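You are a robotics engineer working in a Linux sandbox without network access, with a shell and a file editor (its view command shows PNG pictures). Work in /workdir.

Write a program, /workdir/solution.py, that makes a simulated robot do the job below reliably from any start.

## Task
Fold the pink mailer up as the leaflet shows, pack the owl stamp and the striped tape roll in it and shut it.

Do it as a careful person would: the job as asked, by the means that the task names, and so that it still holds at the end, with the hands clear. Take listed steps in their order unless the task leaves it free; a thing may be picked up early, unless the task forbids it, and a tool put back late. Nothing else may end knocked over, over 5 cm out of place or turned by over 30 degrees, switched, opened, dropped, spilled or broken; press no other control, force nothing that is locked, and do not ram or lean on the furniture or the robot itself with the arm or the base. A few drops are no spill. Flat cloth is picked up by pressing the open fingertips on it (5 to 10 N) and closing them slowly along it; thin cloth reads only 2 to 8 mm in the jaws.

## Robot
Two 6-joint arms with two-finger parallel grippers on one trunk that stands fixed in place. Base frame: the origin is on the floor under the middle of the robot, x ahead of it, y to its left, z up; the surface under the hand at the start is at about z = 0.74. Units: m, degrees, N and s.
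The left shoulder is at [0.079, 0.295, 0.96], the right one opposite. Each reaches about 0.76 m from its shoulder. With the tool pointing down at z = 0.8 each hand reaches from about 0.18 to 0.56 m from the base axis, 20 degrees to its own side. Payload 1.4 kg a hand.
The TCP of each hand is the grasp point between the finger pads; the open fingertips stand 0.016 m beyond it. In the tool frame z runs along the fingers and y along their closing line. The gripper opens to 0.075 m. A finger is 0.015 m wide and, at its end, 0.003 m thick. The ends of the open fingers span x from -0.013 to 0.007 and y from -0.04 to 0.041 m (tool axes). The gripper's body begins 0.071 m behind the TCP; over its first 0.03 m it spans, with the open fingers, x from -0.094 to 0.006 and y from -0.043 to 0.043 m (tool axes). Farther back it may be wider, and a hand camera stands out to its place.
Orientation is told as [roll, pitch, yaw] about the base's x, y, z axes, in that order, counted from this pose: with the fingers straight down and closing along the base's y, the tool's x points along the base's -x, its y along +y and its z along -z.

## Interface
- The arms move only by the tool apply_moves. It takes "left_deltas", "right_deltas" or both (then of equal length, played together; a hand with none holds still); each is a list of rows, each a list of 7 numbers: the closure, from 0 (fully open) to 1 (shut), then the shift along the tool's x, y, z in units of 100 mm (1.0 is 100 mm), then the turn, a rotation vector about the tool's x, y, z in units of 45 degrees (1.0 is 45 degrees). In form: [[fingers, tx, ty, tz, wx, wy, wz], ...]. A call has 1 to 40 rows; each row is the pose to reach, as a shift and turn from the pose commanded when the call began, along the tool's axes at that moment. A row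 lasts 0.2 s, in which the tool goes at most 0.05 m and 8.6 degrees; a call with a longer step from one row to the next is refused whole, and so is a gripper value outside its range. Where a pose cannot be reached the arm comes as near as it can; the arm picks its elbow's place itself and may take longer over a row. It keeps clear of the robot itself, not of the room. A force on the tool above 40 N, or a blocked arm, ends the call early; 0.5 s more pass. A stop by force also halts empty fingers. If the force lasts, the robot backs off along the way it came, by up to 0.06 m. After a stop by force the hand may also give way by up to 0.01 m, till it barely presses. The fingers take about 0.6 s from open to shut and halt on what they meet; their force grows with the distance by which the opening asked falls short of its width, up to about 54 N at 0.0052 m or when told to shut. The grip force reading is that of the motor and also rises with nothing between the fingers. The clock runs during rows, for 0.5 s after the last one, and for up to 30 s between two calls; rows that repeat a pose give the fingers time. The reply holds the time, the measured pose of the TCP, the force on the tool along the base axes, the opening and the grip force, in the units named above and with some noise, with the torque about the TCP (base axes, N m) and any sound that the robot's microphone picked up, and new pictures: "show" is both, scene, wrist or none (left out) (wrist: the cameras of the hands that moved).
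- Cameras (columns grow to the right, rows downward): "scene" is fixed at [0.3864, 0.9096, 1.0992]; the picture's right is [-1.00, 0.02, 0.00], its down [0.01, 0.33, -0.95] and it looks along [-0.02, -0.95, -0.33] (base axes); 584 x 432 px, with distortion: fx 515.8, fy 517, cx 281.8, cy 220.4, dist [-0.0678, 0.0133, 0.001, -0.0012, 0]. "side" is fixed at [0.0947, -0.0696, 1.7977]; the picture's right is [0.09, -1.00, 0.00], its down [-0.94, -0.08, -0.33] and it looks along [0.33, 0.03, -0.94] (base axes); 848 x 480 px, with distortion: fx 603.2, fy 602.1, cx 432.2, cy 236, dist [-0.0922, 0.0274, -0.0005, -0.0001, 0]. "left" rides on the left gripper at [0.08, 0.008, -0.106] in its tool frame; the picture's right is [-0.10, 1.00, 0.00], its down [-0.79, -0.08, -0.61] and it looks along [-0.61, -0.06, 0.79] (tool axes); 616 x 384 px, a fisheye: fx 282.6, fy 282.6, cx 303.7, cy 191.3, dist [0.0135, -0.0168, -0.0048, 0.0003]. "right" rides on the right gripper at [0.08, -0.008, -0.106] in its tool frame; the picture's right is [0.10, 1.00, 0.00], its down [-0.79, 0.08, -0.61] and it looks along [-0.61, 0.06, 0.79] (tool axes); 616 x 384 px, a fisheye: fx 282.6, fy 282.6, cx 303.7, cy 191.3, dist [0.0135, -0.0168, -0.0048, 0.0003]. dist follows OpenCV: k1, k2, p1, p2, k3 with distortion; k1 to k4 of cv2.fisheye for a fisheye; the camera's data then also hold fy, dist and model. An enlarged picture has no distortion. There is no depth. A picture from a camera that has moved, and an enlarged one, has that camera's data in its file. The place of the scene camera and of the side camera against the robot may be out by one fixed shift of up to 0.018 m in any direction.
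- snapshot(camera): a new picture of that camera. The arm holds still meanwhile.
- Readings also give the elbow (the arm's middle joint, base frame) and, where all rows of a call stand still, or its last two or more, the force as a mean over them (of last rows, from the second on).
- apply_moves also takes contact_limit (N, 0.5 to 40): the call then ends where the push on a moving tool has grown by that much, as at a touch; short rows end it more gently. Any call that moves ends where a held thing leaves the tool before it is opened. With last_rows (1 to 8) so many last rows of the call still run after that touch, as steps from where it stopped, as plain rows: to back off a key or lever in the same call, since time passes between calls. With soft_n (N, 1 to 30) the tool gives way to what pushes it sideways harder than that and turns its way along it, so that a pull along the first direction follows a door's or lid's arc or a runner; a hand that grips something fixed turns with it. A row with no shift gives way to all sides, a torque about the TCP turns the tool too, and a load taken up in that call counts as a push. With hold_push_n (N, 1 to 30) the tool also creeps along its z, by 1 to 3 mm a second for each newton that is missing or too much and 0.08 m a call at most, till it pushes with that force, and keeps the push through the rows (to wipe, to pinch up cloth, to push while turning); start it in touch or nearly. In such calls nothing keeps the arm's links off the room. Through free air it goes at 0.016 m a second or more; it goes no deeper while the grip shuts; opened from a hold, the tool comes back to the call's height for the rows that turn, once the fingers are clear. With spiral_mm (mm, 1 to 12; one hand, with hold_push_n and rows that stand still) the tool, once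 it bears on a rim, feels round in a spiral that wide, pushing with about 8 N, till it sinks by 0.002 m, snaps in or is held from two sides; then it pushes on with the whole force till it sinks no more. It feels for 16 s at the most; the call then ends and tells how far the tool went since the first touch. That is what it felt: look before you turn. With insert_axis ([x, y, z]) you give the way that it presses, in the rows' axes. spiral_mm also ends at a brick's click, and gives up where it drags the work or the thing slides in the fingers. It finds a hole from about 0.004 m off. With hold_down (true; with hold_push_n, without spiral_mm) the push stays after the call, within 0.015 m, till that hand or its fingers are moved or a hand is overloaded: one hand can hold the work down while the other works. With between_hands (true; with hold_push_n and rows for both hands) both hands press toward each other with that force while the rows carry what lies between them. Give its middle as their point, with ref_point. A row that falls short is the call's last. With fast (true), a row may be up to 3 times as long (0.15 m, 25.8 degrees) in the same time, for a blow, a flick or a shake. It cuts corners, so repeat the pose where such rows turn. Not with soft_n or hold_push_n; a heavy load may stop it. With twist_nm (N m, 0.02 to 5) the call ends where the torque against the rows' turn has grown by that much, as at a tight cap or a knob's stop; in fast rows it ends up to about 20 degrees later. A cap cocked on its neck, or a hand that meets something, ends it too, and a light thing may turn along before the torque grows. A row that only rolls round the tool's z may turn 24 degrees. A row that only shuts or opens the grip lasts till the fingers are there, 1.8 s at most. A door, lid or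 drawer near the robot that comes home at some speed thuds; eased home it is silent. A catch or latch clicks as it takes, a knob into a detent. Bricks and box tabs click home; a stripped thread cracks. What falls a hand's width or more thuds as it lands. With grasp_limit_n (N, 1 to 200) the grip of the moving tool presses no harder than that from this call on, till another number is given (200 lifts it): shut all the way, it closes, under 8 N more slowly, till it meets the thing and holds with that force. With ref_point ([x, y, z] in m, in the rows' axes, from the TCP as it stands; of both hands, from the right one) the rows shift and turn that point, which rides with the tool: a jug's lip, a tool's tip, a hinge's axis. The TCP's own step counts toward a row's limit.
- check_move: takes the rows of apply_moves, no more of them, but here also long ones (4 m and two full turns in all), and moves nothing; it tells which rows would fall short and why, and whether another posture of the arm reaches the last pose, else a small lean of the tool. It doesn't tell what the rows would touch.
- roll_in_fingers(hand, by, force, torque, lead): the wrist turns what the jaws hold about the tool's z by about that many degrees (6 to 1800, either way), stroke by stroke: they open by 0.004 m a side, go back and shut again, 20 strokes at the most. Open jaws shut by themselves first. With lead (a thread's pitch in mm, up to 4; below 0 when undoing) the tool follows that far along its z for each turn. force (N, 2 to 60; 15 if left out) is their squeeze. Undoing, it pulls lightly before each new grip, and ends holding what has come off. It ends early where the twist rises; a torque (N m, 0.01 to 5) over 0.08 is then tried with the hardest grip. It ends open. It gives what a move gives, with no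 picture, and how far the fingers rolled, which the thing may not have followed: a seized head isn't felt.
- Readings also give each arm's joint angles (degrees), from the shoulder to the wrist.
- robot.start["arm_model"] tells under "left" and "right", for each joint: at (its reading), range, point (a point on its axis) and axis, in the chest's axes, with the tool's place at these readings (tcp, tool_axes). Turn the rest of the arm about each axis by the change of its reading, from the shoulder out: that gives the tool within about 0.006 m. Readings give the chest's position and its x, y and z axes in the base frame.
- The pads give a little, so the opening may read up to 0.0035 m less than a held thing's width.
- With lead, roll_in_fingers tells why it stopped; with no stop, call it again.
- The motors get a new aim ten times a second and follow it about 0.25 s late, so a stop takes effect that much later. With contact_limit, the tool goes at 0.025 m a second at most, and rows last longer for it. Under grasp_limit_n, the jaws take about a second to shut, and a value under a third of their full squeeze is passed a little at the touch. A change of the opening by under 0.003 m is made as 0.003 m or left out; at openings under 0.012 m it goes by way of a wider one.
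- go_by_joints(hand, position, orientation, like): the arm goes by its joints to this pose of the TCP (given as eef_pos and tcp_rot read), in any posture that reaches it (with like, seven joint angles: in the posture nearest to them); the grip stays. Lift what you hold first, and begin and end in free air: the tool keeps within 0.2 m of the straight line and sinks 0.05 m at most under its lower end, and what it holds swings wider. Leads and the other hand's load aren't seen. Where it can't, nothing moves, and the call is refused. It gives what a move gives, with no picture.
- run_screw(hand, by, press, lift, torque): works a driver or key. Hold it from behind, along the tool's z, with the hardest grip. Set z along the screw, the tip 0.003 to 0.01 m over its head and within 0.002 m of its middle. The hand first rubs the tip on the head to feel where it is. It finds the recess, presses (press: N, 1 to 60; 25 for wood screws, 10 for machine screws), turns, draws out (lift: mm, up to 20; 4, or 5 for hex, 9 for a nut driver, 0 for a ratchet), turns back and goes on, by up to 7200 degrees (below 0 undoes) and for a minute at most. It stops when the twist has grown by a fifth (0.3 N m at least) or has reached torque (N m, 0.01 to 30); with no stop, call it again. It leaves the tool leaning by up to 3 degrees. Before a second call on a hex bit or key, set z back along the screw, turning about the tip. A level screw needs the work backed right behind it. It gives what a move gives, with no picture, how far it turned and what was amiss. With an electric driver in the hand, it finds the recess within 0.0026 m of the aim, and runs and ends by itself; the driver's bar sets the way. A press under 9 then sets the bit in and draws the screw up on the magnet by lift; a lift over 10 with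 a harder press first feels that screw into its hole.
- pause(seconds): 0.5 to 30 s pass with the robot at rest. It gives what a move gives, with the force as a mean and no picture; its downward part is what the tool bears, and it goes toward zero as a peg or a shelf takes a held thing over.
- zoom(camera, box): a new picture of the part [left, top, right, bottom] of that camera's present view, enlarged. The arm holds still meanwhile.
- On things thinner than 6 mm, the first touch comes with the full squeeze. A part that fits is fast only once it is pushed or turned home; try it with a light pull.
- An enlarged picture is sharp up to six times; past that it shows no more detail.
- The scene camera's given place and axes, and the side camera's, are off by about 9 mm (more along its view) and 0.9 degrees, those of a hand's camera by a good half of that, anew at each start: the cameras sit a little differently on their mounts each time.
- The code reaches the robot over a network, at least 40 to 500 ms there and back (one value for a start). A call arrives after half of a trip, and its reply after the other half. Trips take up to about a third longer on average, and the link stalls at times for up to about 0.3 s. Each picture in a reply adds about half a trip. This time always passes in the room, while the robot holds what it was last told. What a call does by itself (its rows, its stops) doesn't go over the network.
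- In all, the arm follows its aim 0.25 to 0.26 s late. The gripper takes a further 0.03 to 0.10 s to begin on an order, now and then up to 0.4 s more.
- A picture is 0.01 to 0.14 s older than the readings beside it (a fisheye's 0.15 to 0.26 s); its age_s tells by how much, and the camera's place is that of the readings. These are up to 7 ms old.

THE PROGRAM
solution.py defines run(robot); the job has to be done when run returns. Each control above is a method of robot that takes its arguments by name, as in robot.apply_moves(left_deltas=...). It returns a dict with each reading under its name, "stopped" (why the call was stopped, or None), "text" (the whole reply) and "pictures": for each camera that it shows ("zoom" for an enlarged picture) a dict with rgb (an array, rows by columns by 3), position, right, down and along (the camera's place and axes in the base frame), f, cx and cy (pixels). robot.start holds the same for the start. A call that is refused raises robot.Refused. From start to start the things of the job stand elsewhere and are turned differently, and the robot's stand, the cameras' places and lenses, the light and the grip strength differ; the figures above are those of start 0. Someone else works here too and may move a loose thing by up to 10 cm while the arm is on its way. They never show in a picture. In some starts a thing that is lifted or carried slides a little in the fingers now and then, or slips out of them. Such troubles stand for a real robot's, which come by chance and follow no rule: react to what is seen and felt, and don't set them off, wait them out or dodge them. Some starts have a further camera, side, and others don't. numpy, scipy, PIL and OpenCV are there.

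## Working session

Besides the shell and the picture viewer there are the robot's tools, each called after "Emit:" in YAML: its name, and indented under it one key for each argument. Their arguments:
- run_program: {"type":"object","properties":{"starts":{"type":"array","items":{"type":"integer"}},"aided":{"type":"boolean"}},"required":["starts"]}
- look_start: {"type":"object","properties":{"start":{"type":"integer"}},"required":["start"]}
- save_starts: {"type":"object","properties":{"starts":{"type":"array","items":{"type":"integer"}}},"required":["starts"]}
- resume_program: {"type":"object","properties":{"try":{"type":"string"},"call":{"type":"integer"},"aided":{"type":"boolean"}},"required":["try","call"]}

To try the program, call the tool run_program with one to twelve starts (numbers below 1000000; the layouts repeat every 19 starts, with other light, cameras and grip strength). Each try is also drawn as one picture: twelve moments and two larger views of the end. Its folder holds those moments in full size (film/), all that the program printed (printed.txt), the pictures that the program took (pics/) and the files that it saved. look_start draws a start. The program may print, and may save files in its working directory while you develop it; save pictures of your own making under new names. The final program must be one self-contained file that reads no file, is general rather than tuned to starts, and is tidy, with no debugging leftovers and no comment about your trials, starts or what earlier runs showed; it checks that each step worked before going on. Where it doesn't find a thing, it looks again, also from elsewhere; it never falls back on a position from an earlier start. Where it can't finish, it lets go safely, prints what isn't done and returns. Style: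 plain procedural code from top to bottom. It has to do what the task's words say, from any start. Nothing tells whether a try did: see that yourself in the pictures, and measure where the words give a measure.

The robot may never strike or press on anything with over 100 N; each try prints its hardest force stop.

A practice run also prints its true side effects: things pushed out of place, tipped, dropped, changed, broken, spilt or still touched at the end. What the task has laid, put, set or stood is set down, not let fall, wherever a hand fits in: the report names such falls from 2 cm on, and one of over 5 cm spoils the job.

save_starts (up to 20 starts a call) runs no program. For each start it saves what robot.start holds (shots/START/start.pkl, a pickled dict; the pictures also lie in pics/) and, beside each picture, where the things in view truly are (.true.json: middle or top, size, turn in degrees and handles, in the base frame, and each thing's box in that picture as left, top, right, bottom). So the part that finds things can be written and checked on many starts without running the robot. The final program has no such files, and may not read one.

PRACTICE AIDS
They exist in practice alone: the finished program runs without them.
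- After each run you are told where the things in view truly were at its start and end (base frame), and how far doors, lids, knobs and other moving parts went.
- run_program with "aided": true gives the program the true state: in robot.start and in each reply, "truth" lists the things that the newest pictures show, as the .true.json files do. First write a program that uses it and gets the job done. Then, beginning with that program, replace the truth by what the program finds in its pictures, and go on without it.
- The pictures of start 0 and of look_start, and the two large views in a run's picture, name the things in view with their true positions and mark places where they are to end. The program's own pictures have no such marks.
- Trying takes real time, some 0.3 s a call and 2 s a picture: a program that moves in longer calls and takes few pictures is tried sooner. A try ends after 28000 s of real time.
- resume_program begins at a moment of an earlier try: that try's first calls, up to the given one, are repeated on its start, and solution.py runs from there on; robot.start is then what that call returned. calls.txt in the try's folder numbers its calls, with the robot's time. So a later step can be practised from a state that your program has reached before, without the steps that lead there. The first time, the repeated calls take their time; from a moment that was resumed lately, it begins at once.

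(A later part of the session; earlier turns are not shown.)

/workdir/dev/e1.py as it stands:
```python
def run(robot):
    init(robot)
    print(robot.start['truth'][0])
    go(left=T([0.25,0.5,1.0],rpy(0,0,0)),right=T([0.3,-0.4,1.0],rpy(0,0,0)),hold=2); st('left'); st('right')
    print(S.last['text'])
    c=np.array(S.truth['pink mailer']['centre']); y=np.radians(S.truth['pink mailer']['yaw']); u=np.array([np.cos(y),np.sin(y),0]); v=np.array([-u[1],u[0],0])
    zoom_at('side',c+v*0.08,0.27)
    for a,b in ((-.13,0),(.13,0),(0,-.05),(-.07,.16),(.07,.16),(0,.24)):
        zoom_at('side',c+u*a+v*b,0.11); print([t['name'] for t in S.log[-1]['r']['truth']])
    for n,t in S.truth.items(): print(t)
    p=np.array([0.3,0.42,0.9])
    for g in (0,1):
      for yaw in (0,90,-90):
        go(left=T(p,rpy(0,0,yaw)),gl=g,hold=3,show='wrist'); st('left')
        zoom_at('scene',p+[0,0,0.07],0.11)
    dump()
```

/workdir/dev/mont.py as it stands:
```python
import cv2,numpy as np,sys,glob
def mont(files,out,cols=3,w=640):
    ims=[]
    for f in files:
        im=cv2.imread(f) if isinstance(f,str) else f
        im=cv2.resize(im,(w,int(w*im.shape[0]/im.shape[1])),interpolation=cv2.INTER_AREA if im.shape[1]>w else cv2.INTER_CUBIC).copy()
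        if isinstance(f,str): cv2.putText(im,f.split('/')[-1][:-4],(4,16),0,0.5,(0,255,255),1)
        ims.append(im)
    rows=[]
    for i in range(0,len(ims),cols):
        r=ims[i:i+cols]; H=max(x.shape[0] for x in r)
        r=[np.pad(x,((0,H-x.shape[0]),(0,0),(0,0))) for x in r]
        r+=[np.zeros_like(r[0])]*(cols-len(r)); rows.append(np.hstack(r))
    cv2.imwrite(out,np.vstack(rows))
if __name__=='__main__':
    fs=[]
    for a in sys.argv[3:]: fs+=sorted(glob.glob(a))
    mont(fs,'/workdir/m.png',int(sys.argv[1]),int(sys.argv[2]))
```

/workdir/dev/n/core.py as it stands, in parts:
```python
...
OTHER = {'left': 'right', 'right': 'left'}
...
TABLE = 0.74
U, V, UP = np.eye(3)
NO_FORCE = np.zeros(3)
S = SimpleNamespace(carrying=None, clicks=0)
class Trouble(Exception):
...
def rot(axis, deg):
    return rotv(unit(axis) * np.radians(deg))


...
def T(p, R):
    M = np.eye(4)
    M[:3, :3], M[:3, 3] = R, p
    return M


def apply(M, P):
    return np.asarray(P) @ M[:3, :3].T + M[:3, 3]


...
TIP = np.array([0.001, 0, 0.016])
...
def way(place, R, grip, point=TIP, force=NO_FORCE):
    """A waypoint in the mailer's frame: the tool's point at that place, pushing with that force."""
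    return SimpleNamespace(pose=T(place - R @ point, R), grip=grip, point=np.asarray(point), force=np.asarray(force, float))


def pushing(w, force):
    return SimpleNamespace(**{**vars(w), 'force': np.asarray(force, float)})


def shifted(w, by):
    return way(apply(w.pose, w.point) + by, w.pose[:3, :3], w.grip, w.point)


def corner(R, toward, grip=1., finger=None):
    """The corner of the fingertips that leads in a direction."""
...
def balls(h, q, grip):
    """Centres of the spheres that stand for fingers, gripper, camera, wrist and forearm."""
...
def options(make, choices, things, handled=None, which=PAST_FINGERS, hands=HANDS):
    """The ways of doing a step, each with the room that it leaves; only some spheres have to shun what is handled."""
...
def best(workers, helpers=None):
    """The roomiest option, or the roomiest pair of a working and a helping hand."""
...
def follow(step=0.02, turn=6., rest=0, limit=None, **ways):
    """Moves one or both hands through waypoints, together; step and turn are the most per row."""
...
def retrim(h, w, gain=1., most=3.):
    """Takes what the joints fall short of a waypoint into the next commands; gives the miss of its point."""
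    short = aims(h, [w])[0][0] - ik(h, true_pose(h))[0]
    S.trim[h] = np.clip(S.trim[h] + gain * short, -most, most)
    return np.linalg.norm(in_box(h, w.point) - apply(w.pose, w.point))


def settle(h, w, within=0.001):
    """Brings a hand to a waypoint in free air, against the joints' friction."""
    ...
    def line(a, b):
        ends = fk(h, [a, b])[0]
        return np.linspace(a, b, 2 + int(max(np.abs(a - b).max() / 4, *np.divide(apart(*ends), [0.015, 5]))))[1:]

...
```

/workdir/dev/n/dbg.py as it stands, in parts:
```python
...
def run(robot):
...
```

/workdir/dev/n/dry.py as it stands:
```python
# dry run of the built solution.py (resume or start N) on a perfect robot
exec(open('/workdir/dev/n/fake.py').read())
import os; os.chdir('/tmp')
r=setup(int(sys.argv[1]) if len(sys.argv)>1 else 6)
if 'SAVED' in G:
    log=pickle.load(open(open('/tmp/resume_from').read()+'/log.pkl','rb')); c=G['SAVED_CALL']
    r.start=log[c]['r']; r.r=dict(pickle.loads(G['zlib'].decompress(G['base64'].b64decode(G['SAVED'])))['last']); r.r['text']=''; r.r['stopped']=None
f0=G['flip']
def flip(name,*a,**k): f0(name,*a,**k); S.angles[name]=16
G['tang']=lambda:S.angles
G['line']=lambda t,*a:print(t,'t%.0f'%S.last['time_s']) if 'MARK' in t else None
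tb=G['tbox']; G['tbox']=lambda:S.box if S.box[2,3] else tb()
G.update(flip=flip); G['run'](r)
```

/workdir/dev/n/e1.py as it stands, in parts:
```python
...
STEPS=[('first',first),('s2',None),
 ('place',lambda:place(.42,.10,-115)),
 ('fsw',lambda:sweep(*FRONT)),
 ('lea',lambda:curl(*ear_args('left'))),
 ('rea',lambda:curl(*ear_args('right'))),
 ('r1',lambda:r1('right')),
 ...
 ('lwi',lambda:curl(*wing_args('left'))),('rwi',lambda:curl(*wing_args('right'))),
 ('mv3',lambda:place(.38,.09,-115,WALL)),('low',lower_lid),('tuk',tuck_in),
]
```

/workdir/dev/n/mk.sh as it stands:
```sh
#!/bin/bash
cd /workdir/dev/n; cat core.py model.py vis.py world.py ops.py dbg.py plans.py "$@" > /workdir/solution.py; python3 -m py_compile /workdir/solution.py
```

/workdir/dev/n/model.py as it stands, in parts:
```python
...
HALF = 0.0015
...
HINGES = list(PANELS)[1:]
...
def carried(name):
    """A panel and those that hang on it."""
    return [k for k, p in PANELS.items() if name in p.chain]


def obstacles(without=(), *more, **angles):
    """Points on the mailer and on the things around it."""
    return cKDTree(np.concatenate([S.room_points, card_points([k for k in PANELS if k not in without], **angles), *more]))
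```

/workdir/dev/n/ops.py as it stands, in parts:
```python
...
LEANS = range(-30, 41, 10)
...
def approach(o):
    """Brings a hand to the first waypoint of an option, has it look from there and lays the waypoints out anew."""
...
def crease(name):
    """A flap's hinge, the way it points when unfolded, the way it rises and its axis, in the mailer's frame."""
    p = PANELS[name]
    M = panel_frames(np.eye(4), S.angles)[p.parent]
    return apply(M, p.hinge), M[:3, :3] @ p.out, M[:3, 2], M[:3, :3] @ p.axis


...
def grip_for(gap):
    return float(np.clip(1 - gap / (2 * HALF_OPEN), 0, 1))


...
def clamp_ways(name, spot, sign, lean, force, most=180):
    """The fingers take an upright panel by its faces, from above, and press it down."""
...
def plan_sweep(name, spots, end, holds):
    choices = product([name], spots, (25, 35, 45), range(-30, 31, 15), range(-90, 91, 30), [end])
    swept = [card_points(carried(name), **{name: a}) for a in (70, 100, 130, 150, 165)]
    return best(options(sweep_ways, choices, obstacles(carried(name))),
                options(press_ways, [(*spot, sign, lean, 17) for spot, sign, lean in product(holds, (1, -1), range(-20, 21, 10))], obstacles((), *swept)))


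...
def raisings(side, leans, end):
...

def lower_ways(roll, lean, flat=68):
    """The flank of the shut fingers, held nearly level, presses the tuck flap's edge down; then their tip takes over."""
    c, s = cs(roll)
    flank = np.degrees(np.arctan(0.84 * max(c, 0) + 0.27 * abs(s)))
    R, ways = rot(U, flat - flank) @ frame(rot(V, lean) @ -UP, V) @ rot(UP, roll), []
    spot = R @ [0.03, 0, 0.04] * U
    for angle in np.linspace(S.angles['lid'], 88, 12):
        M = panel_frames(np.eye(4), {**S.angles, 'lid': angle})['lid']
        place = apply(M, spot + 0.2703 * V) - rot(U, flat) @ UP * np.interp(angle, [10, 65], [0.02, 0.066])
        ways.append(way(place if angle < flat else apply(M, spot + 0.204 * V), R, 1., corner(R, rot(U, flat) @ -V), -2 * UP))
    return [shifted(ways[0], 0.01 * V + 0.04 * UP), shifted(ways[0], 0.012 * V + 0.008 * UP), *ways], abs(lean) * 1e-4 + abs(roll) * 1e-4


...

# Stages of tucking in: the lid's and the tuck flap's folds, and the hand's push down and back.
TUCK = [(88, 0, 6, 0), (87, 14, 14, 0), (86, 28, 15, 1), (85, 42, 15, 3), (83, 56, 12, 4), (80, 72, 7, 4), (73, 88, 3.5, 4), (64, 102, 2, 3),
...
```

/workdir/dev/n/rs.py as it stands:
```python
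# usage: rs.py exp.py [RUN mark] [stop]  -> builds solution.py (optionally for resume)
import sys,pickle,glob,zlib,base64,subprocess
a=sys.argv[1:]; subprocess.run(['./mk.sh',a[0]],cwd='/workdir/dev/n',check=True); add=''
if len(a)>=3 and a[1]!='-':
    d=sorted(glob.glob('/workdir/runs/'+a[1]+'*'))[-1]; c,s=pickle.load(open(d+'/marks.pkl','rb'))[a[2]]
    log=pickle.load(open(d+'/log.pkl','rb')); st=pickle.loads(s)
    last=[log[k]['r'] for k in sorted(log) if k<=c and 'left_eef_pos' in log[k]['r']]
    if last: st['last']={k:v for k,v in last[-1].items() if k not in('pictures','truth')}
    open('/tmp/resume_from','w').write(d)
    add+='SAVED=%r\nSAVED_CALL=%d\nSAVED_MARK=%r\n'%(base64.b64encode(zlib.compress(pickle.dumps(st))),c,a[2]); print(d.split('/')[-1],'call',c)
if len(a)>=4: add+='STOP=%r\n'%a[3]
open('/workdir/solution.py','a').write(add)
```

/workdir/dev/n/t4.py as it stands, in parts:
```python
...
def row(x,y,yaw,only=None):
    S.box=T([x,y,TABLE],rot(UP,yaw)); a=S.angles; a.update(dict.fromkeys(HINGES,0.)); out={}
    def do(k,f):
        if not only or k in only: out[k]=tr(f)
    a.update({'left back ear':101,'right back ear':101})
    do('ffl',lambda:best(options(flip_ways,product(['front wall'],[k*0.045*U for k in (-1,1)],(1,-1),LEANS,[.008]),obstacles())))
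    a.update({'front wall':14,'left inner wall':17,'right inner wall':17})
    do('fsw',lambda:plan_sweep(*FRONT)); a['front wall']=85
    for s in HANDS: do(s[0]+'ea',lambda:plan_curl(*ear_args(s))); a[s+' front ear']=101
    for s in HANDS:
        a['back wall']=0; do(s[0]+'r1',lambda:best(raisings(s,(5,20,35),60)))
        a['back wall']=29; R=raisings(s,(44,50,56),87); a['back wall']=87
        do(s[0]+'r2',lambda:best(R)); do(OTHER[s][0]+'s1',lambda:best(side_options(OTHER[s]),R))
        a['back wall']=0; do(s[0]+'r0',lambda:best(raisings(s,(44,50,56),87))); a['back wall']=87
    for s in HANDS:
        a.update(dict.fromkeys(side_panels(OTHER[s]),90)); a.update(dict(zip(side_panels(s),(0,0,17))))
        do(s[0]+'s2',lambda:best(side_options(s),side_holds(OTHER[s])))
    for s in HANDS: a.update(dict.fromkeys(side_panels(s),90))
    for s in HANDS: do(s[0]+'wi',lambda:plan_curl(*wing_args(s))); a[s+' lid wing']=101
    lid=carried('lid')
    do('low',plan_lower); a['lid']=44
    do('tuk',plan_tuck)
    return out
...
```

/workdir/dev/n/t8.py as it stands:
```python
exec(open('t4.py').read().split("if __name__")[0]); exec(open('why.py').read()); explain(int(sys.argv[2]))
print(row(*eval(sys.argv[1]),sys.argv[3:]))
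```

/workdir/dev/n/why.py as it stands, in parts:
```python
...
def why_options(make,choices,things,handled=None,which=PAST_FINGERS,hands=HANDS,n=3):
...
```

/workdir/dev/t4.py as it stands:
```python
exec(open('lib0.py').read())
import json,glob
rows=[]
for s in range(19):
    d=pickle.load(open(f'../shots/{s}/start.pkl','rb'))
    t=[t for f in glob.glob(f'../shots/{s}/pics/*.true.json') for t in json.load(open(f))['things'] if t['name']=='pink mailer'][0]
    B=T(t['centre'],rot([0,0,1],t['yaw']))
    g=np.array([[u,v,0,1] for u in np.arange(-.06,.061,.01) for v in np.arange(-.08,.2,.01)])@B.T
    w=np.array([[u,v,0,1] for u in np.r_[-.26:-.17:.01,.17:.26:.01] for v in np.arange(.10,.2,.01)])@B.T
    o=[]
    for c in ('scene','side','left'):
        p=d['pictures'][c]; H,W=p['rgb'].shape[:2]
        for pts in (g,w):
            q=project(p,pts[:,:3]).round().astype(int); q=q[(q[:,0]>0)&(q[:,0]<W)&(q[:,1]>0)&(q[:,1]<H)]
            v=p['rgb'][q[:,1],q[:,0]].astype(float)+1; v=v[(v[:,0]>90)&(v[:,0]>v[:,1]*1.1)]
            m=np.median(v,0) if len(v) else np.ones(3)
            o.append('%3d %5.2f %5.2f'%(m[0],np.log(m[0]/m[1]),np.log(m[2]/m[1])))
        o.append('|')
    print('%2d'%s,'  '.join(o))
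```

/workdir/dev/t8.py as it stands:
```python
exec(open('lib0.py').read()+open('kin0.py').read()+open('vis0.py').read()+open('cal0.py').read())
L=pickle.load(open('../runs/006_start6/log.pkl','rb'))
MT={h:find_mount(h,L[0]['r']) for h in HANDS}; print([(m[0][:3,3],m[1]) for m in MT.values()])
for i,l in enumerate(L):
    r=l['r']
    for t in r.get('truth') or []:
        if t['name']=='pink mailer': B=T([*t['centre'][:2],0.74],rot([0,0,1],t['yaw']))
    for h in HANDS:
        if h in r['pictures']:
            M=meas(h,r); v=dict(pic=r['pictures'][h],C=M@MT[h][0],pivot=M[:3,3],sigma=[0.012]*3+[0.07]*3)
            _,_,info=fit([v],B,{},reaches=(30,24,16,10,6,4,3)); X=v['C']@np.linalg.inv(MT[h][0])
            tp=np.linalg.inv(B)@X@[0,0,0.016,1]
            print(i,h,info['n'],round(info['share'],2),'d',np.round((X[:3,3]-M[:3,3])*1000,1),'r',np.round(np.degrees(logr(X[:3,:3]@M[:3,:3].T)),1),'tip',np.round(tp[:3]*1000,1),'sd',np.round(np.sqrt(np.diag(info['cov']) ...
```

```bash
cd /workdir/dev/n; cat >> e1.py <<'E'
def tuck1():
    o=best(options(tuck_ways,product([0*U],(1,-1),range(-30,31,15)),obstacles(carried('lid')+['front wall'])))
    approach(o); h,ways=o.hand,o.ways; settle(h,ways[1],0.002)
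    for w in ways[2:]:
        w=pushing(w,w.force*UP); follow(0.004,3,**{h:w}); line('tuck %s'%np.round(apply(w.pose,w.point)*1000),h,w.point); retrim(h,w,0.5,2.5)
    S.trim[h]*=0; follow(0.01,**{h:[pushing(ways[-1],NO_FORCE),shifted(ways[-1],0.06*UP)]}); line('off',h,TIP)
STEPS[-1]=('tuk',tuck1)
E
python3 rs.py e1.py 044 low; python3 dry.py
```

```text
044_start6 call 534
TROUBLE no room for the hands
```

Emit:
resume_program:
  try: "044_start6"
  call: 534
  aided: true

```text
start 6: the program ran to its end; ended at 1096 s after 0 calls; force stops 0; side effects: none; picture: runs/045_start6/film.png
truly, at the start (base frame, m): pink mailer middle [0.419, 0.116, 0.741], turned -105.0 degrees; owl stamp middle [0.41, -0.171, 0.753], turned 165.0 degrees; pink mailer inside top [0.423, 0.115, 0.743], turned -105.0 degrees; striped tape roll middle [0.383, -0.249, 0.753], turned -20.0 degrees; order tray middle [0.397, -0.209, 0.744], turned 160.0 degrees; pink mailer right inner wall middle [0.371, -0.067, 0.741], turned to -0.0 degrees (shut 90.0, open 0.0); pink mailer right wall top middle [0.38, -0.034, 0.741], turned to -0.0 degrees (shut 90.0, open 0.0); pink mailer front wall middle [0.339, 0.137, 0.741], turned to 0.0 degrees (shut 90.0, open 0.0); pink mailer right outer wall middle [0.388, 0.0, 0.741], turned to -0.0 degrees (shut 90.0, open 0.0); pink mailer right front ear middle [0.313, 0.032, 0.741], turned to -0.0 degrees (shut 90.0, open 0.0); pink mailer left front ear middle [0.367, 0.24, 0.741], turned to -0.0 degrees (shut 90.0, open 0.0); pink mailer right back ear middle [0.471, -0.009, 0.741], turned to 0.0 degrees (shut 90.0, open 0.0); pink mailer left outer wall middle [0.449, 0.232, 0.741], turned to -0.0 degrees (shut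 90.0, open 0.0); pink mailer right lid wing middle [0.552, -0.023, 0.741], turned to 0.0 degrees (shut 90.0, open 0.0); pink mailer left wall top middle [0.458, 0.266, 0.741], turned to -0.0 degrees (shut 90.0, open 0.0); pink mailer back wall middle [0.499, 0.095, 0.741], turned to -0.0 degrees (shut 90.0, open 0.0)
truly, at the end (base frame, m): pink mailer middle [0.405, 0.083, 0.741], turned -113.0 degrees; owl stamp middle [0.418, -0.156, 0.753], turned 163.0 degrees; pink mailer inside top [0.409, 0.081, 0.743], turned -113.0 degrees; striped tape roll middle [0.388, -0.232, 0.753], turned -22.0 degrees; pink mailer tuck flap middle [0.37, 0.098, 0.897], turned to 1.4 degrees (shut 90.0, open 0.0); pink mailer lid middle [0.42, 0.077, 0.841], turned to 42.2 degrees (shut 90.0, open 0.0); pink mailer right lid wing middle [0.375, 0.014, 0.825], turned to 93.3 degrees (shut 90.0, open 0.0); pink mailer left lid wing middle [0.434, 0.153, 0.825], turned to 93.1 degrees (shut 90.0, open 0.0); pink mailer right wall top middle [0.371, 0.005, 0.804], turned to 94.4 degrees (shut 90.0, open 0.0); pink mailer front wall middle [0.358, 0.103, 0.773], turned to 90.2 degrees (shut 90.0, open 0.0); pink mailer left wall top middle [0.439, 0.161, 0.805], turned to 90.1 degrees (shut 90.0, open 0.0); pink mailer right inner wall middle [0.373, 0.008, 0.773], turned to 85.0 degrees (shut 90.0, open 0.0); pink mailer right outer wall middle [0.37, 0.001, 0.773], turned to 89.6 degrees (shut 90.0, open 0.0); pink mailer back wall middle [0.452, 0.063, 0.773], turned to 91.2 degrees (shut 90.0, open 0.0); pink mailer left outer wall middle [0.44, 0.164, 0.773], turned to 89.6 degrees (shut 90.0, open 0.0); order tray middle [0.404, -0.193, 0.744], turned 158.0 degrees
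truly, parts that move: pink mailer right inner wall turns from 90 (shut) to 0 (open) degrees: -0 at the start, -0 to 85 on the way, 85 at the end; pink mailer right wall top turns from 90 (shut) to 0 (open) degrees: -0 at the start, -0 to 94.4 on the way, 94.4 at the end; pink mailer front wall turns from 90 (shut) to 0 (open) degrees: 0 at the start, 0 to 90.2 on the way, 90.2 at the end; pink mailer right outer wall turns from 90 (shut) to 0 (open) degrees: -0 at the start, -0 to 89.6 on the way, 89.6 at the end; pink mailer right front ear turns from 90 (shut) to 0 (open) degrees: -0 at the start, -0 to -0 on the way, -0 at the end; pink mailer left front ear turns from 90 (shut) to 0 (open) degrees: -0 at the start, -0 to 89.5 on the way, 89.5 at the end; pink mailer right back ear turns from 90 (shut) to 0 (open) degrees: 0 at the start, 0 to 0 on the way, 0 at the end; pink mailer left outer wall turns from 90 (shut) to 0 (open) degrees: -0 at the start, -0 to 89.6 on the way, 89.6 at the end
TROUBLE no room for the hands
```

```bash
cd /workdir/dev/n; cat > t9.py <<'E'
exec(open('t4.py').read().split("if __name__")[0]); exec(open('why.py').read())
S.box=T([.405,.083,TABLE],rot(UP,-113)); a=S.angles; a.update(dict.fromkeys(HINGES,90.)); a.update({'lid':42,'tuck flap':1})
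why_options(tuck_ways,product([0*U,.03*U,-.03*U],(1,-1),range(-30,31,15)),obstacles(carried('lid')+['front wall']),n=4)
for o in options(tuck_ways,product([0*U,.03*U,-.03*U],(1,-1),range(-30,31,15)),obstacles(carried('lid')+['front wall'])): print(o.hand,o.again.args,o.room,(np.linalg.norm(o.balls[:,1]-o.told[:,1],axis=1)*1000).round())
E
python3 t9.py
```

```text
  # tuck_ways
      l  [0.03 0 0]  1  -30  |  7 J4@0=85  16 thing:f7@20  62 table:f6@11
      l  [0.03 0 0]  1  -15  |  0 J4@0=88  43 thing:f7@20  74 table:f3@11
      l  [0 0 0]  1  -30  |  0 J4@0=88  14 thing:f6@20  62 table:f6@11
      l  [0.03 0 0]  -1  -30  |  -2 J4@0=89  57 thing:cam@11  86 table:f4@11
      r  [0 0 0]  1  30  |  58 thing:f4@20  67 J4@0=55  86 table:f4@11
      r  [-0.03 -0 -0]  1  30  |  55 J4@0=60  57 thing:cam@11  86 table:f4@11
      r  [0.03 0 0]  1  30  |  50 thing:f4@20  74 J4@0=51  86 table:f4@11
      r  [0.03 0 0]  1  15  |  -3 J4@0=89  59 thing:f4@20  85 beam:up4@0
left (array([0, 0, 0]), 1, -30) 0.00040001027463188165 [0 0 0 0 0 0 21 52 56 52 39 21 15 12 8 11 20 26 25 25 25]
right (array([0, 0, 0]), 1, 30) -0.006633608270834174 [0 0 0 0 0 0 35 84 91 91 74 44 26 17 14 19 27 42 39 38 38]
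left (array([0.03, 0, 0]), 1, -30) 0.006805353429909701 [0 0 0 0 0 0 22 55 59 56 42 22 15 12 8 12 21 27 26 26 26]
left (array([0.03, 0, 0]), 1, -15) 0.0004271297038051216 [0 0 0 0 0 0 21 55 61 58 42 19 13 13 7 12 26 26 22 22 22]
right (array([0.03, 0, 0]), 1, 30) 0.001422101159090472 [0 0 0 0 0 0 34 80 87 87 70 42 24 16 13 18 26 40 36 36 36]
right (array([-0.03, -0, -0]), 1, 30) -0.01562688705079776 [0 0 0 0 0 0 37 88 96 96 78 47 28 19 15 20 29 44 41 41 41]
```

```bash
cd /workdir/dev/n; sed -i 's/product(\[0\*U\],(1,-1),range(-30,31,15))/product([0*U,.03*U],(1,-1),range(-30,31,15))/' e1.py; python3 rs.py e1.py 044 low; python3 dry.py
```

```text
044_start6 call 534
  go right room 1/1 [41 35 74 46 70 -17] tuck_ways [0.03 0 0] 1 30
== MARK tuk cpu1 t1138
```

Emit:
resume_program:
  try: "044_start6"
  call: 534
  aided: true

```text
start 6: the program ran to its end; ended at 1148 s after 26 calls; force stops 0; side effects: mailer lid is still touched; picture: runs/046_start6/film.png
truly, at the start (base frame, m): pink mailer middle [0.419, 0.116, 0.741], turned -105.0 degrees; owl stamp middle [0.41, -0.171, 0.753], turned 165.0 degrees; pink mailer inside top [0.423, 0.115, 0.743], turned -105.0 degrees; striped tape roll middle [0.383, -0.249, 0.753], turned -20.0 degrees; order tray middle [0.397, -0.209, 0.744], turned 160.0 degrees; pink mailer right inner wall middle [0.371, -0.067, 0.741], turned to -0.0 degrees (shut 90.0, open 0.0); pink mailer right wall top middle [0.38, -0.034, 0.741], turned to -0.0 degrees (shut 90.0, open 0.0); pink mailer front wall middle [0.339, 0.137, 0.741], turned to 0.0 degrees (shut 90.0, open 0.0); pink mailer right outer wall middle [0.388, 0.0, 0.741], turned to -0.0 degrees (shut 90.0, open 0.0); pink mailer right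 front ear middle [0.313, 0.032, 0.741], turned to -0.0 degrees (shut 90.0, open 0.0); pink mailer left front ear middle [0.367, 0.24, 0.741], turned to -0.0 degrees (shut 90.0, open 0.0); pink mailer right back ear middle [0.471, -0.009, 0.741], turned to 0.0 degrees (shut 90.0, open 0.0); pink mailer left outer wall middle [0.449, 0.232, 0.741], turned to -0.0 degrees (shut 90.0, open 0.0); pink mailer right lid wing middle [0.552, -0.023, 0.741], turned to 0.0 degrees (shut 90.0, open 0.0); pink mailer left wall top middle [0.458, 0.266, 0.741], turned to -0.0 degrees (shut 90.0, open 0.0); pink mailer back wall middle [0.499, 0.095, 0.741], turned to -0.0 degrees (shut 90.0, open 0.0)
truly, at the end (base frame, m): pink mailer middle [0.45, 0.071, 0.759], turned -103.0 degrees; owl stamp middle [0.418, -0.156, 0.753], turned 163.0 degrees; pink mailer inside top [0.453, 0.07, 0.761], turned -103.0 degrees; striped tape roll middle [0.388, -0.232, 0.753], turned -22.0 degrees; pink mailer tuck flap middle [0.353, 0.094, 0.851], turned to 14.8 degrees (shut 90.0, open 0.0); pink mailer lid middle [0.428, 0.076, 0.844], turned to 58.9 degrees (shut 90.0, open 0.0); pink mailer right lid wing middle [0.406, 0.003, 0.821], turned to 93.2 degrees (shut 90.0, open 0.0); pink mailer right wall top middle [0.41, -0.007, 0.818], turned to 94.3 degrees (shut 90.0, open 0.0); pink mailer front wall middle [0.393, 0.084, 0.771], turned to 90.6 degrees (shut 90.0, open 0.0); pink mailer right inner wall middle [0.421, -0.006, 0.789], turned to 85.0 degrees (shut 90.0, open 0.0); pink mailer right outer wall middle [0.419, -0.013, 0.788], turned to 89.6 degrees (shut 90.0, open 0.0); pink mailer left lid wing middle [0.442, 0.151, 0.821], turned to 93.0 degrees (shut 90.0, open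 0.0); pink mailer left wall top middle [0.449, 0.158, 0.818], turned to 90.0 degrees (shut 90.0, open 0.0); pink mailer back wall middle [0.486, 0.062, 0.805], turned to 91.2 degrees (shut 90.0, open 0.0); pink mailer left outer wall middle [0.46, 0.159, 0.788], turned to 89.6 degrees (shut 90.0, open 0.0); order tray middle [0.404, -0.193, 0.744], turned 158.0 degrees
truly, parts that move: pink mailer right inner wall turns from 90 (shut) to 0 (open) degrees: -0 at the start, -0 to 85 on the way, 85 at the end; pink mailer right wall top turns from 90 (shut) to 0 (open) degrees: -0 at the start, -0 to 94.4 on the way, 94.3 at the end; pink mailer front wall turns from 90 (shut) to 0 (open) degrees: 0 at the start, 0 to 91.2 on the way, 90.6 at the end; pink mailer right outer wall turns from 90 (shut) to 0 (open) degrees: -0 at the start, -0 to 89.6 on the way, 89.6 at the end; pink mailer right front ear turns from 90 (shut) to 0 (open) degrees: -0 at the start, -0 to -0 on the way, -0 at the end; pink mailer left front ear turns from 90 (shut) to 0 (open) degrees: -0 at the start, -0 to -0 on the way, -0 at the end; pink mailer right back ear turns from 90 (shut) to 0 (open) degrees: 0 at the start, 0 to 0 on the way, 0 at the end; pink mailer left outer wall turns from 90 (shut) to 0 (open) degrees: -0 at the start, -0 to 89.6 on the way, 89.6 at the end
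  go right room 1/1 [41 35 74 46 70 -17] tuck_ways [0.03 0 0] 1 30
536 see right 0.92  t1100 box 405,83,-113,0 fw=90.2 bw=91.2 l=42.2 tf=1.4 lfe=89.5 lbe=89.6 low=89.6 lwt=90.1 liw=89.3 llw=93.1 rfe=89.5 rbe=89.5 row=89.6 rwt=94.4 riw=85 rlw=93.3
541 tuck [30 -47 172] t1107 r[29.2 -45.9 179.4] F[-1 0.8 -0.2] o72.2 box 405,83,-113,0
542 tuck [30 -65 146] t1110 r[28.3 -66.8 147.4] F[-0.2 0.9 0.9] o72.2 box 405,83,-113,0 l=55
543 tuck [30 -77 118] t1112 r[28.3 -77.2 126.9] F[-1.4 0.9 -1.9] o72.2 box 405,83,-113,0 l=63.9
544 tuck [30 -82 89] t1114 r[28.4 -84 94.1] F[-0.9 1.2 -1.9] o72.2 box 406,82,-113,0 l=77.1
545 tuck [30 -10 68] t1118 r[32.1 -13.2 66.7] F[-1 0.8 -7] o72.0 box 405,79,-113,0 l=88 tf=0.5
546 tuck [30 -10 69] t1121 r[33 -16.8 65.5] F[-0.6 0.5 -14.4] o72.2 box 405,79,-113,0 tf=7.2
547 tuck [30 -9 70] t1122 r[33.6 -17.2 65.8] F[-0.9 1.3 -15.5] o72.0 box 405,79,-113,0 l=87.5 tf=16.9
548 tuck [30 -9 71] t1124 r[33.8 -17.2 65.6] F[-1.2 1.8 -15.3] o69.0 box 405,79,-113,0 fw=91.2 tf=28.4
549 tuck [30 -9 73] t1126 r[31.3 -18.8 68.5] F[-1.6 2.9 -12.3] o64.2 box 406,79,-113,1 l=87 tf=33.9
550 tuck [30 -9 76] t1128 r[29.8 -21.1 71.2] F[-2.2 4.7 -7.5] o61.0 box 407,79,-112,4 tf=34.9
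551 tuck [30 -7 84] t1131 r[34.4 -6.4 73.9] F[-0.7 1.8 -0.7] o55.0 box 435,70,-108,13 tf=19.3
552 tuck [30 -3 92] t1134 r[31.7 1.8 88.1] F[-0.3 0.5 1.4] o46.0 box 440,70,-107,0 fw=90.7 l=83.5
553 tuck [30 4 103] t1136 r[30.2 6.2 100.5] F[0.5 0.3 1.7] o39.8 box 447,70,-107,0 l=75.8
554 tuck [30 -0 97] t1137 r[30.7 0.3 99.8] F[-1.2 1.7 -1.3] o39.8 box 448,69,-106,2 l=76.8
555 tuck [30 -4 91] t1139 r[32.4 -7.8 86.5] F[-0.9 2 -1.2] o39.8 box 447,69,-106,9 l=82.2
556 tuck [30 -6 85] t1142 r[41 -5.8 71.2] F[0.1 0.7 -1.6] o49.0 box 448,65,-103,18 l=86.1 tf=16.7
557 tuck [30 -9 76] t1143 r[39.7 -1.9 69.6] F[-1.1 0.1 -2.5] o49.0 box 449,65,-103,15 l=87.5
558 tuck [30 -9 70] t1145 r[39 -7 68.9] F[-2.1 -0.1 -4] o49.0 box 448,66,-103,18 tf=15.6
559 tuck [30 -10 64] t1146 r[38.5 -11.1 68.3] F[-3.5 -0 -6.7] o48.8 box 447,67,-103,21 tf=14.8
560 off t1148 r[29.3 -34.7 123] F[-0.1 0.8 1.9] o49.0 box 450,71,-103,20 l=58.9
560 == MARK tuk cpu1 t1148 box 450,71,-103,20 fw=90.6 bw=91.2 l=58.9 tf=14.8 lfe=89.5 lbe=89.6 low=89.6 lwt=90 liw=89.3 llw=93 rfe=89.5 rbe=89.5 row=89.6 rwt=94.3 riw=85 rlw=93.2
```

```bash
cd /workdir
ls runs/00[2-9]*/pics | head -60; ls dev; ls runs/002_start0 runs/003_start8 runs/004_start15
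```

```text
runs/002_start0/pics:
000_left.json
000_left.png
000_right.json
000_right.png
000_scene.json
000_scene.png
000_side.json
000_side.png
001_zoom.json
001_zoom.png
002_zoom.json
002_zoom.png
003_zoom.json
003_zoom.png
004_zoom.json
004_zoom.png
005_zoom.json
005_zoom.png
006_zoom.json
006_zoom.png
007_zoom.json
007_zoom.png
008_zoom.json
008_zoom.png

runs/003_start8/pics:
000_left.json
000_left.png
000_right.json
000_right.png
000_scene.json
000_scene.png
000_side.json
000_side.png
002_zoom.json
002_zoom.png
003_zoom.json
003_zoom.png
004_zoom.json
004_zoom.png
006_zoom.json
006_zoom.png
007_zoom.json
007_zoom.png
008_zoom.json
008_zoom.png
009_zoom.json
009_zoom.png
010_left.json
010_left.png
011_zoom.json
011_zoom.png
013_left.json
013_left.png
014_zoom.json
014_zoom.png
015_left.json
015_left.png
017_zoom.json
blank_raw.png
cal0.py
clearB.pkl
e1.py
e2.py
e3.py
e4.py
e5.py
e6.py
e7.py
e8.py
ex0.py
ex1.py
kin0.py
lib0.py
mk.sh
mont.py
n
parts
pr.sh
pr0.py
t1.py
t10.py
t11.py
t12.py
t2.py
t3.py
t4.py
t5.py
t6.py
t7.py
t8.py
t9.py
txt.py
vis0.py
vis1.py
world0.py
runs/002_start0:
calls.txt
film
film.png
pics
printed.txt
solution.py

runs/003_start8:
calls.txt
film
film.png
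log.pkl
pics
printed.txt
solution.py

runs/004_start15:
calls.txt
film
film.png
log.pkl
pics
printed.txt
solution.py
```

```bash
cd /workdir; python3 dev/mont.py 3 420 'runs/002_start0/pics/00[1-8]_zoom.png'
```

```text
(no output)
```

View /workdir/m.png

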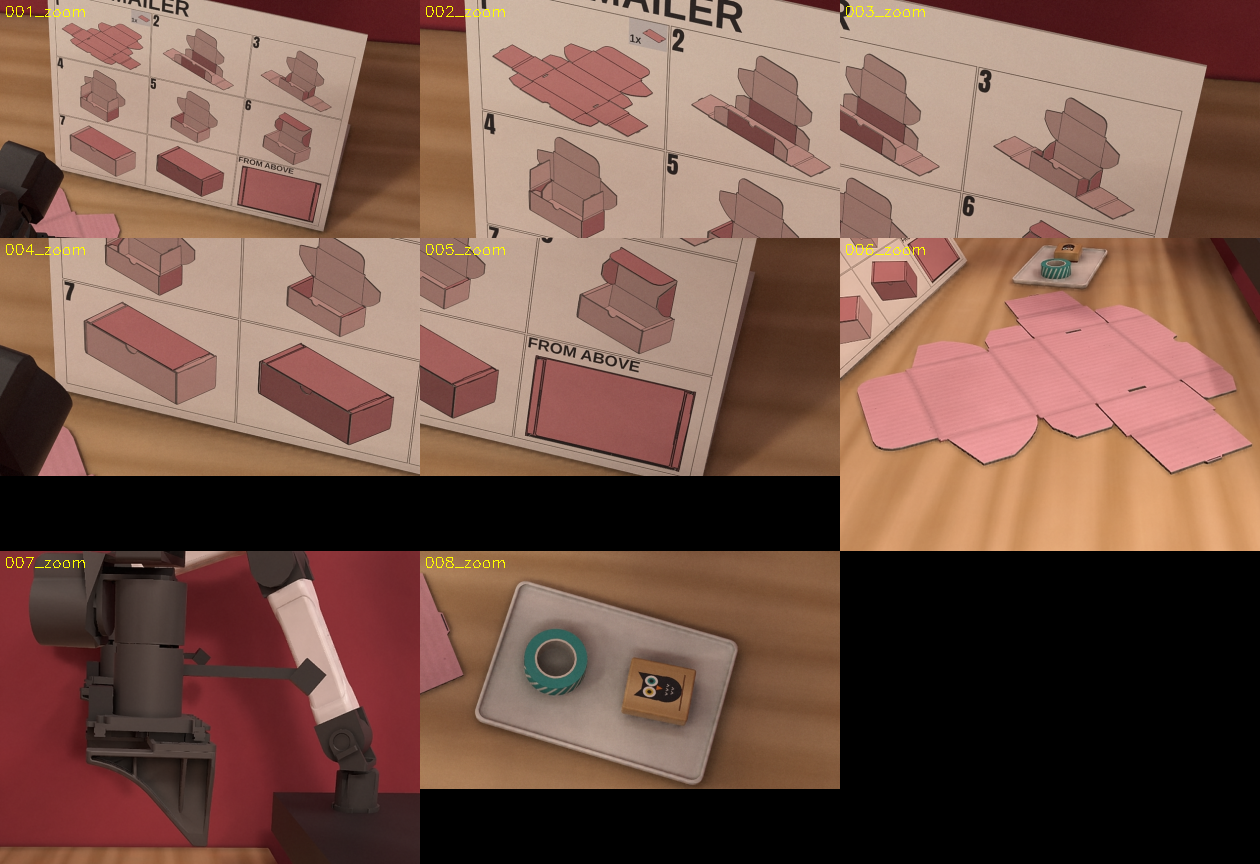

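```bash
cd /workdir/dev/n; sed -i "s/a.update({'left back ear':101,'right back ear':101})/a.update({'left back ear':101,'right back ear':101,'tuck flap':float(__import__('os').environ.get('TF',0))})/" t4.py; for t in 0 40 65 95; do echo TF=$t; TF=$t python3 t4.py "[(.38,.1,-70),(.38,.1,-95),(.40,.1,-115),(.42,.2,-80)]" lr1 lr2 rs1 rr1 rr2 ls1 ls2 rs2 lwi rwi & [ $t = 40 ] && wait; done; wait
```

```text
TF=0
TF=40
               lr1 lr2 rs1 rr1 rr2 ls1 ls2 rs2 lwi rwi
0.38 0.10  -70  l33 l16 r 3 l16  --  --  -- r 3 l22  --
               lr1 lr2 rs1 rr1 rr2 ls1 ls2 rs2 lwi rwi
0.38 0.10  -70  l33 l21 r13 l16  --  --  -- r13 l19  --
0.38 0.10  -95  l24 l18 r12 r24  --  -- l 7 r12 l17 r22
0.38 0.10  -95  l24 l18 r13 r24  --  -- l13 r13 l15 r19
0.40 0.10 -115   --  --  -- r32 r18 l 8 l 8 r 2  -- r22
0.40 0.10 -115   --  --  -- r32 r21 l13 l13 r 0  --  --
0.42 0.20  -80  l24 l17 r 5 l16  --  -- l 7 r 5 l13 r 2
0.42 0.20  -80  l24 l17 r13 l16  --  -- l13 r13  -- r 1
TF=65
TF=95
               lr1 lr2 rs1 rr1 rr2 ls1 ls2 rs2 lwi rwi
0.38 0.10  -70  l33 l21  -- l16  --  --  --  --  --  --
               lr1 lr2 rs1 rr1 rr2 ls1 ls2 rs2 lwi rwi
0.38 0.10  -70  l33 l16 r 3 l16  --  --  -- r 3 l23  --
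0.38 0.10  -95  l24 l18  -- r24  --  --  --  --  --  --
0.38 0.10  -95  l24 l18 r 3 r24  --  -- l 3 r 3 l18 r24
0.40 0.10 -115   --  --  -- r32 r21  --  -- r 0  --  --
0.40 0.10 -115   --  --  -- r32 r18 l 3 l 3  --  -- r24
0.42 0.20  -80  l24 l17  -- l16  --  --  --  -- l16  --
0.42 0.20  -80  l24 l17 r 3 l16  --  -- l 3 r 1 l16 r 2
```

```bash
cd /workdir/dev/n; python3 - <<'E'
s=open('t4.py').read()
s=s.replace("    a.update({'front wall':14,","""    do('tfl',lambda:best(options(flip_ways,product(['tuck flap'],[k*0.04*U for k in (-1,0,1)],(1,-1),LEANS,[.008]),obstacles())))
    tf=a['tuck flap']; a['tuck flap']=17
    do('tsw',lambda:plan_sweep('tuck flap',[k*U for k in (-.04,0,.04)],134,[(u*U+v*V,U,0.6) for u in (-.04,0,.04) for v in (0.02,0.09)])); a['tuck flap']=tf
    a.update({'front wall':14,""")
s=s.replace("a['back wall']=29; R=raisings(s,(44,50,56),87);","a['back wall']=29; R=raisings(s,(44,50,56),87) if not only or {s[0]+'r2',OTHER[s][0]+'s1'}&set(only) else [];")
open('t4.py','w').write(s)
E
python3 t4.py "[(x,y,w) for x in (.26,.33,.40) for y in (.1,.22) for w in (-20,-45,-70,-90)]" tfl tsw > /tmp/a.txt & python3 t4.py "[(x,y,w) for x in (.26,.33,.40) for y in (.1,.22) for w in (-115,-135,-155)]" tfl tsw > /tmp/b.txt; wait; cat /tmp/a.txt /tmp/b.txt
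```

```text
               tfl tsw
0.26 0.10  -20  l23 l23
0.26 0.10  -45  l23 l32
0.26 0.10  -70  l20  --
0.26 0.10  -90   --  --
0.26 0.22  -20  l23  --
0.26 0.22  -45  l23  --
0.26 0.22  -70  l17  --
0.26 0.22  -90  l12  --
0.33 0.10  -20  l23 l36
0.33 0.10  -45  l23 l21
0.33 0.10  -70   --  --
0.33 0.10  -90   --  --
0.33 0.22  -20  l23  --
0.33 0.22  -45  l19  --
0.33 0.22  -70   --  --
0.33 0.22  -90   --  --
0.40 0.10  -20  l23  --
0.40 0.10  -45  l 6  --
0.40 0.10  -70   --  --
0.40 0.10  -90   --  --
0.40 0.22  -20  l23  --
0.40 0.22  -45   --  --
0.40 0.22  -70   --  --
0.40 0.22  -90   --  --
               tfl tsw
0.26 0.10 -115  r13 r21
0.26 0.10 -135  r23 r23
0.26 0.10 -155  r22 r25
0.26 0.22 -115  l10  --
0.26 0.22 -135  r27 r30
0.26 0.22 -155  l20 r25
0.33 0.10 -115   --  --
0.33 0.10 -135  r22 r24
0.33 0.10 -155  r21 r25
0.33 0.22 -115   --  --
0.33 0.22 -135   -- r22
0.33 0.22 -155  r17 r25
0.40 0.10 -115   --  --
0.40 0.10 -135   -- r14
0.40 0.10 -155  r27 r30
0.40 0.22 -115   --  --
0.40 0.22 -135   -- r11
0.40 0.22 -155   -- r30
```

```bash
cd /workdir/dev/n; python3 - <<'E'
s=open('ops.py').read()
a=s.index('def lower_ways'); b=s.index('# Stages of tucking')
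s=s[:a]+'''def bend_ways(spot, sign, lean, turn, end=128):
    """The hand takes the tuck flap and turns it over, bearing down on the lid; it opens, and one finger presses the flap on."""
    ways, cost = clamp_ways('tuck flap', spot, sign, lean, 0)
    hinge, out, up, axis = crease('tuck flap')
    fold = apply(np.linalg.inv(ways[3].pose), hinge + spot)
    ways, held = ways[:4], ways[3].pose[:3, :3]
    for a in np.linspace(S.angles['tuck flap'], turn, 8):
        R = rot(axis, a - S.angles['tuck flap']) @ held
        ways.append(way(hinge + spot, R, 1., fold, -5 * out - min(a / 20, 1) * up))
    finger, grip = -np.sign(held[:, 1] @ up), grip_for(0.04)
    for a in np.linspace(turn + 4, end, 6):
        along, normal = rot(axis, a) @ out, rot(axis, a) @ up
        tip = corner(R, -(rot(axis, turn) @ out), grip, finger) * [1, 0, 1] + finger * 0.02 * V
        ways.append(way(hinge + spot + np.interp(a, [turn, end], [0.034, 0.042]) * along - HALF * normal, R, grip, tip, -4 * out - up))
    back = [pushing(w, NO_FORCE) for w in ways[-2:-7:-1]]
    return ways + back + [shifted(back[-1], 0.05 * up + 0.02 * out)], cost + (90 - turn) * 3e-4


def plan_bend():
    return best(options(bend_ways, product([k * U for k in (-0.04, 0, 0.04)], (1, -1), range(-60, 61, 15), (60, 75)), obstacles(['tuck flap'])))


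'''+s[b:]
open('ops.py','w').write(s)
s=open('t4.py').read()
s=s.replace("do('low',plan_lower)","do('ben',plan_bend)")
open('t4.py','w').write(s)
E
sed -i "s/('low',lower_lid)/('ben',lambda:bend_tuck())/" e1.py
python3 rs.py e1.py 042 mv3; python3 t4.py "[(x,y,w) for x in (.33,.38,.43) for y in (.1,.2) for w in (-50,-70,-90,-115)]" ben; python3 t8.py "(.38,.1,-90)" 4 ben
```

```text
042_start6 call 514
               ben
0.33 0.10  -50  l36
0.33 0.10  -70  l21
0.33 0.10  -90  r23
0.33 0.10 -115  r24
0.33 0.20  -50  l26
0.33 0.20  -70  l19
0.33 0.20  -90  r22
0.33 0.20 -115  r32
0.38 0.10  -50  l27
0.38 0.10  -70  l33
0.38 0.10  -90  r28
0.38 0.10 -115  r28
0.38 0.20  -50  l33
0.38 0.20  -70  l30
0.38 0.20  -90  r28
0.38 0.20 -115  r26
0.43 0.10  -50  l36
0.43 0.10  -70  l28
0.43 0.10  -90  r28
0.43 0.10 -115  r42
0.43 0.20  -50  l38
0.43 0.20  -70  l17
0.43 0.20  -90  l 5
0.43 0.20 -115  r22
  # bend_ways
      l  [0.04 0 0]  -1  45  60  |  30 J3@23=160  33 thing:cam@17  86 beam:J4a@17
      l  [0.04 0 0]  -1  60  60  |  22 J3@23=164  28 thing:cam@17  73 beam:J4a@17
      l  [0 0 0]  -1  45  60  |  21 J3@23=165  44 thing:f4@17  86 beam:J4a@17
      l  [0.04 0 0]  1  30  60  |  17 thing:f7@17  18 J6@6=109  85 beam:J4a@17
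      r  [0 0 0]  1  -45  60  |  41 J3@0=36  44 thing:f4@17  91 beam:J4b@17
      r  [0 0 0]  1  -45  75  |  36 beam:J4b@17  39 J4@17=-69  42 thing:f4@17
      r  [0 0 0]  1  -60  60  |  33 thing:f8@17  55 J4@17=-61  77 beam:J4b@17
      r  [-0.04 -0 -0]  1  -60  60  |  28 thing:cam@17  63 J4@17=-56  78 beam:J4b@17
{'ben': 'r28'}
```

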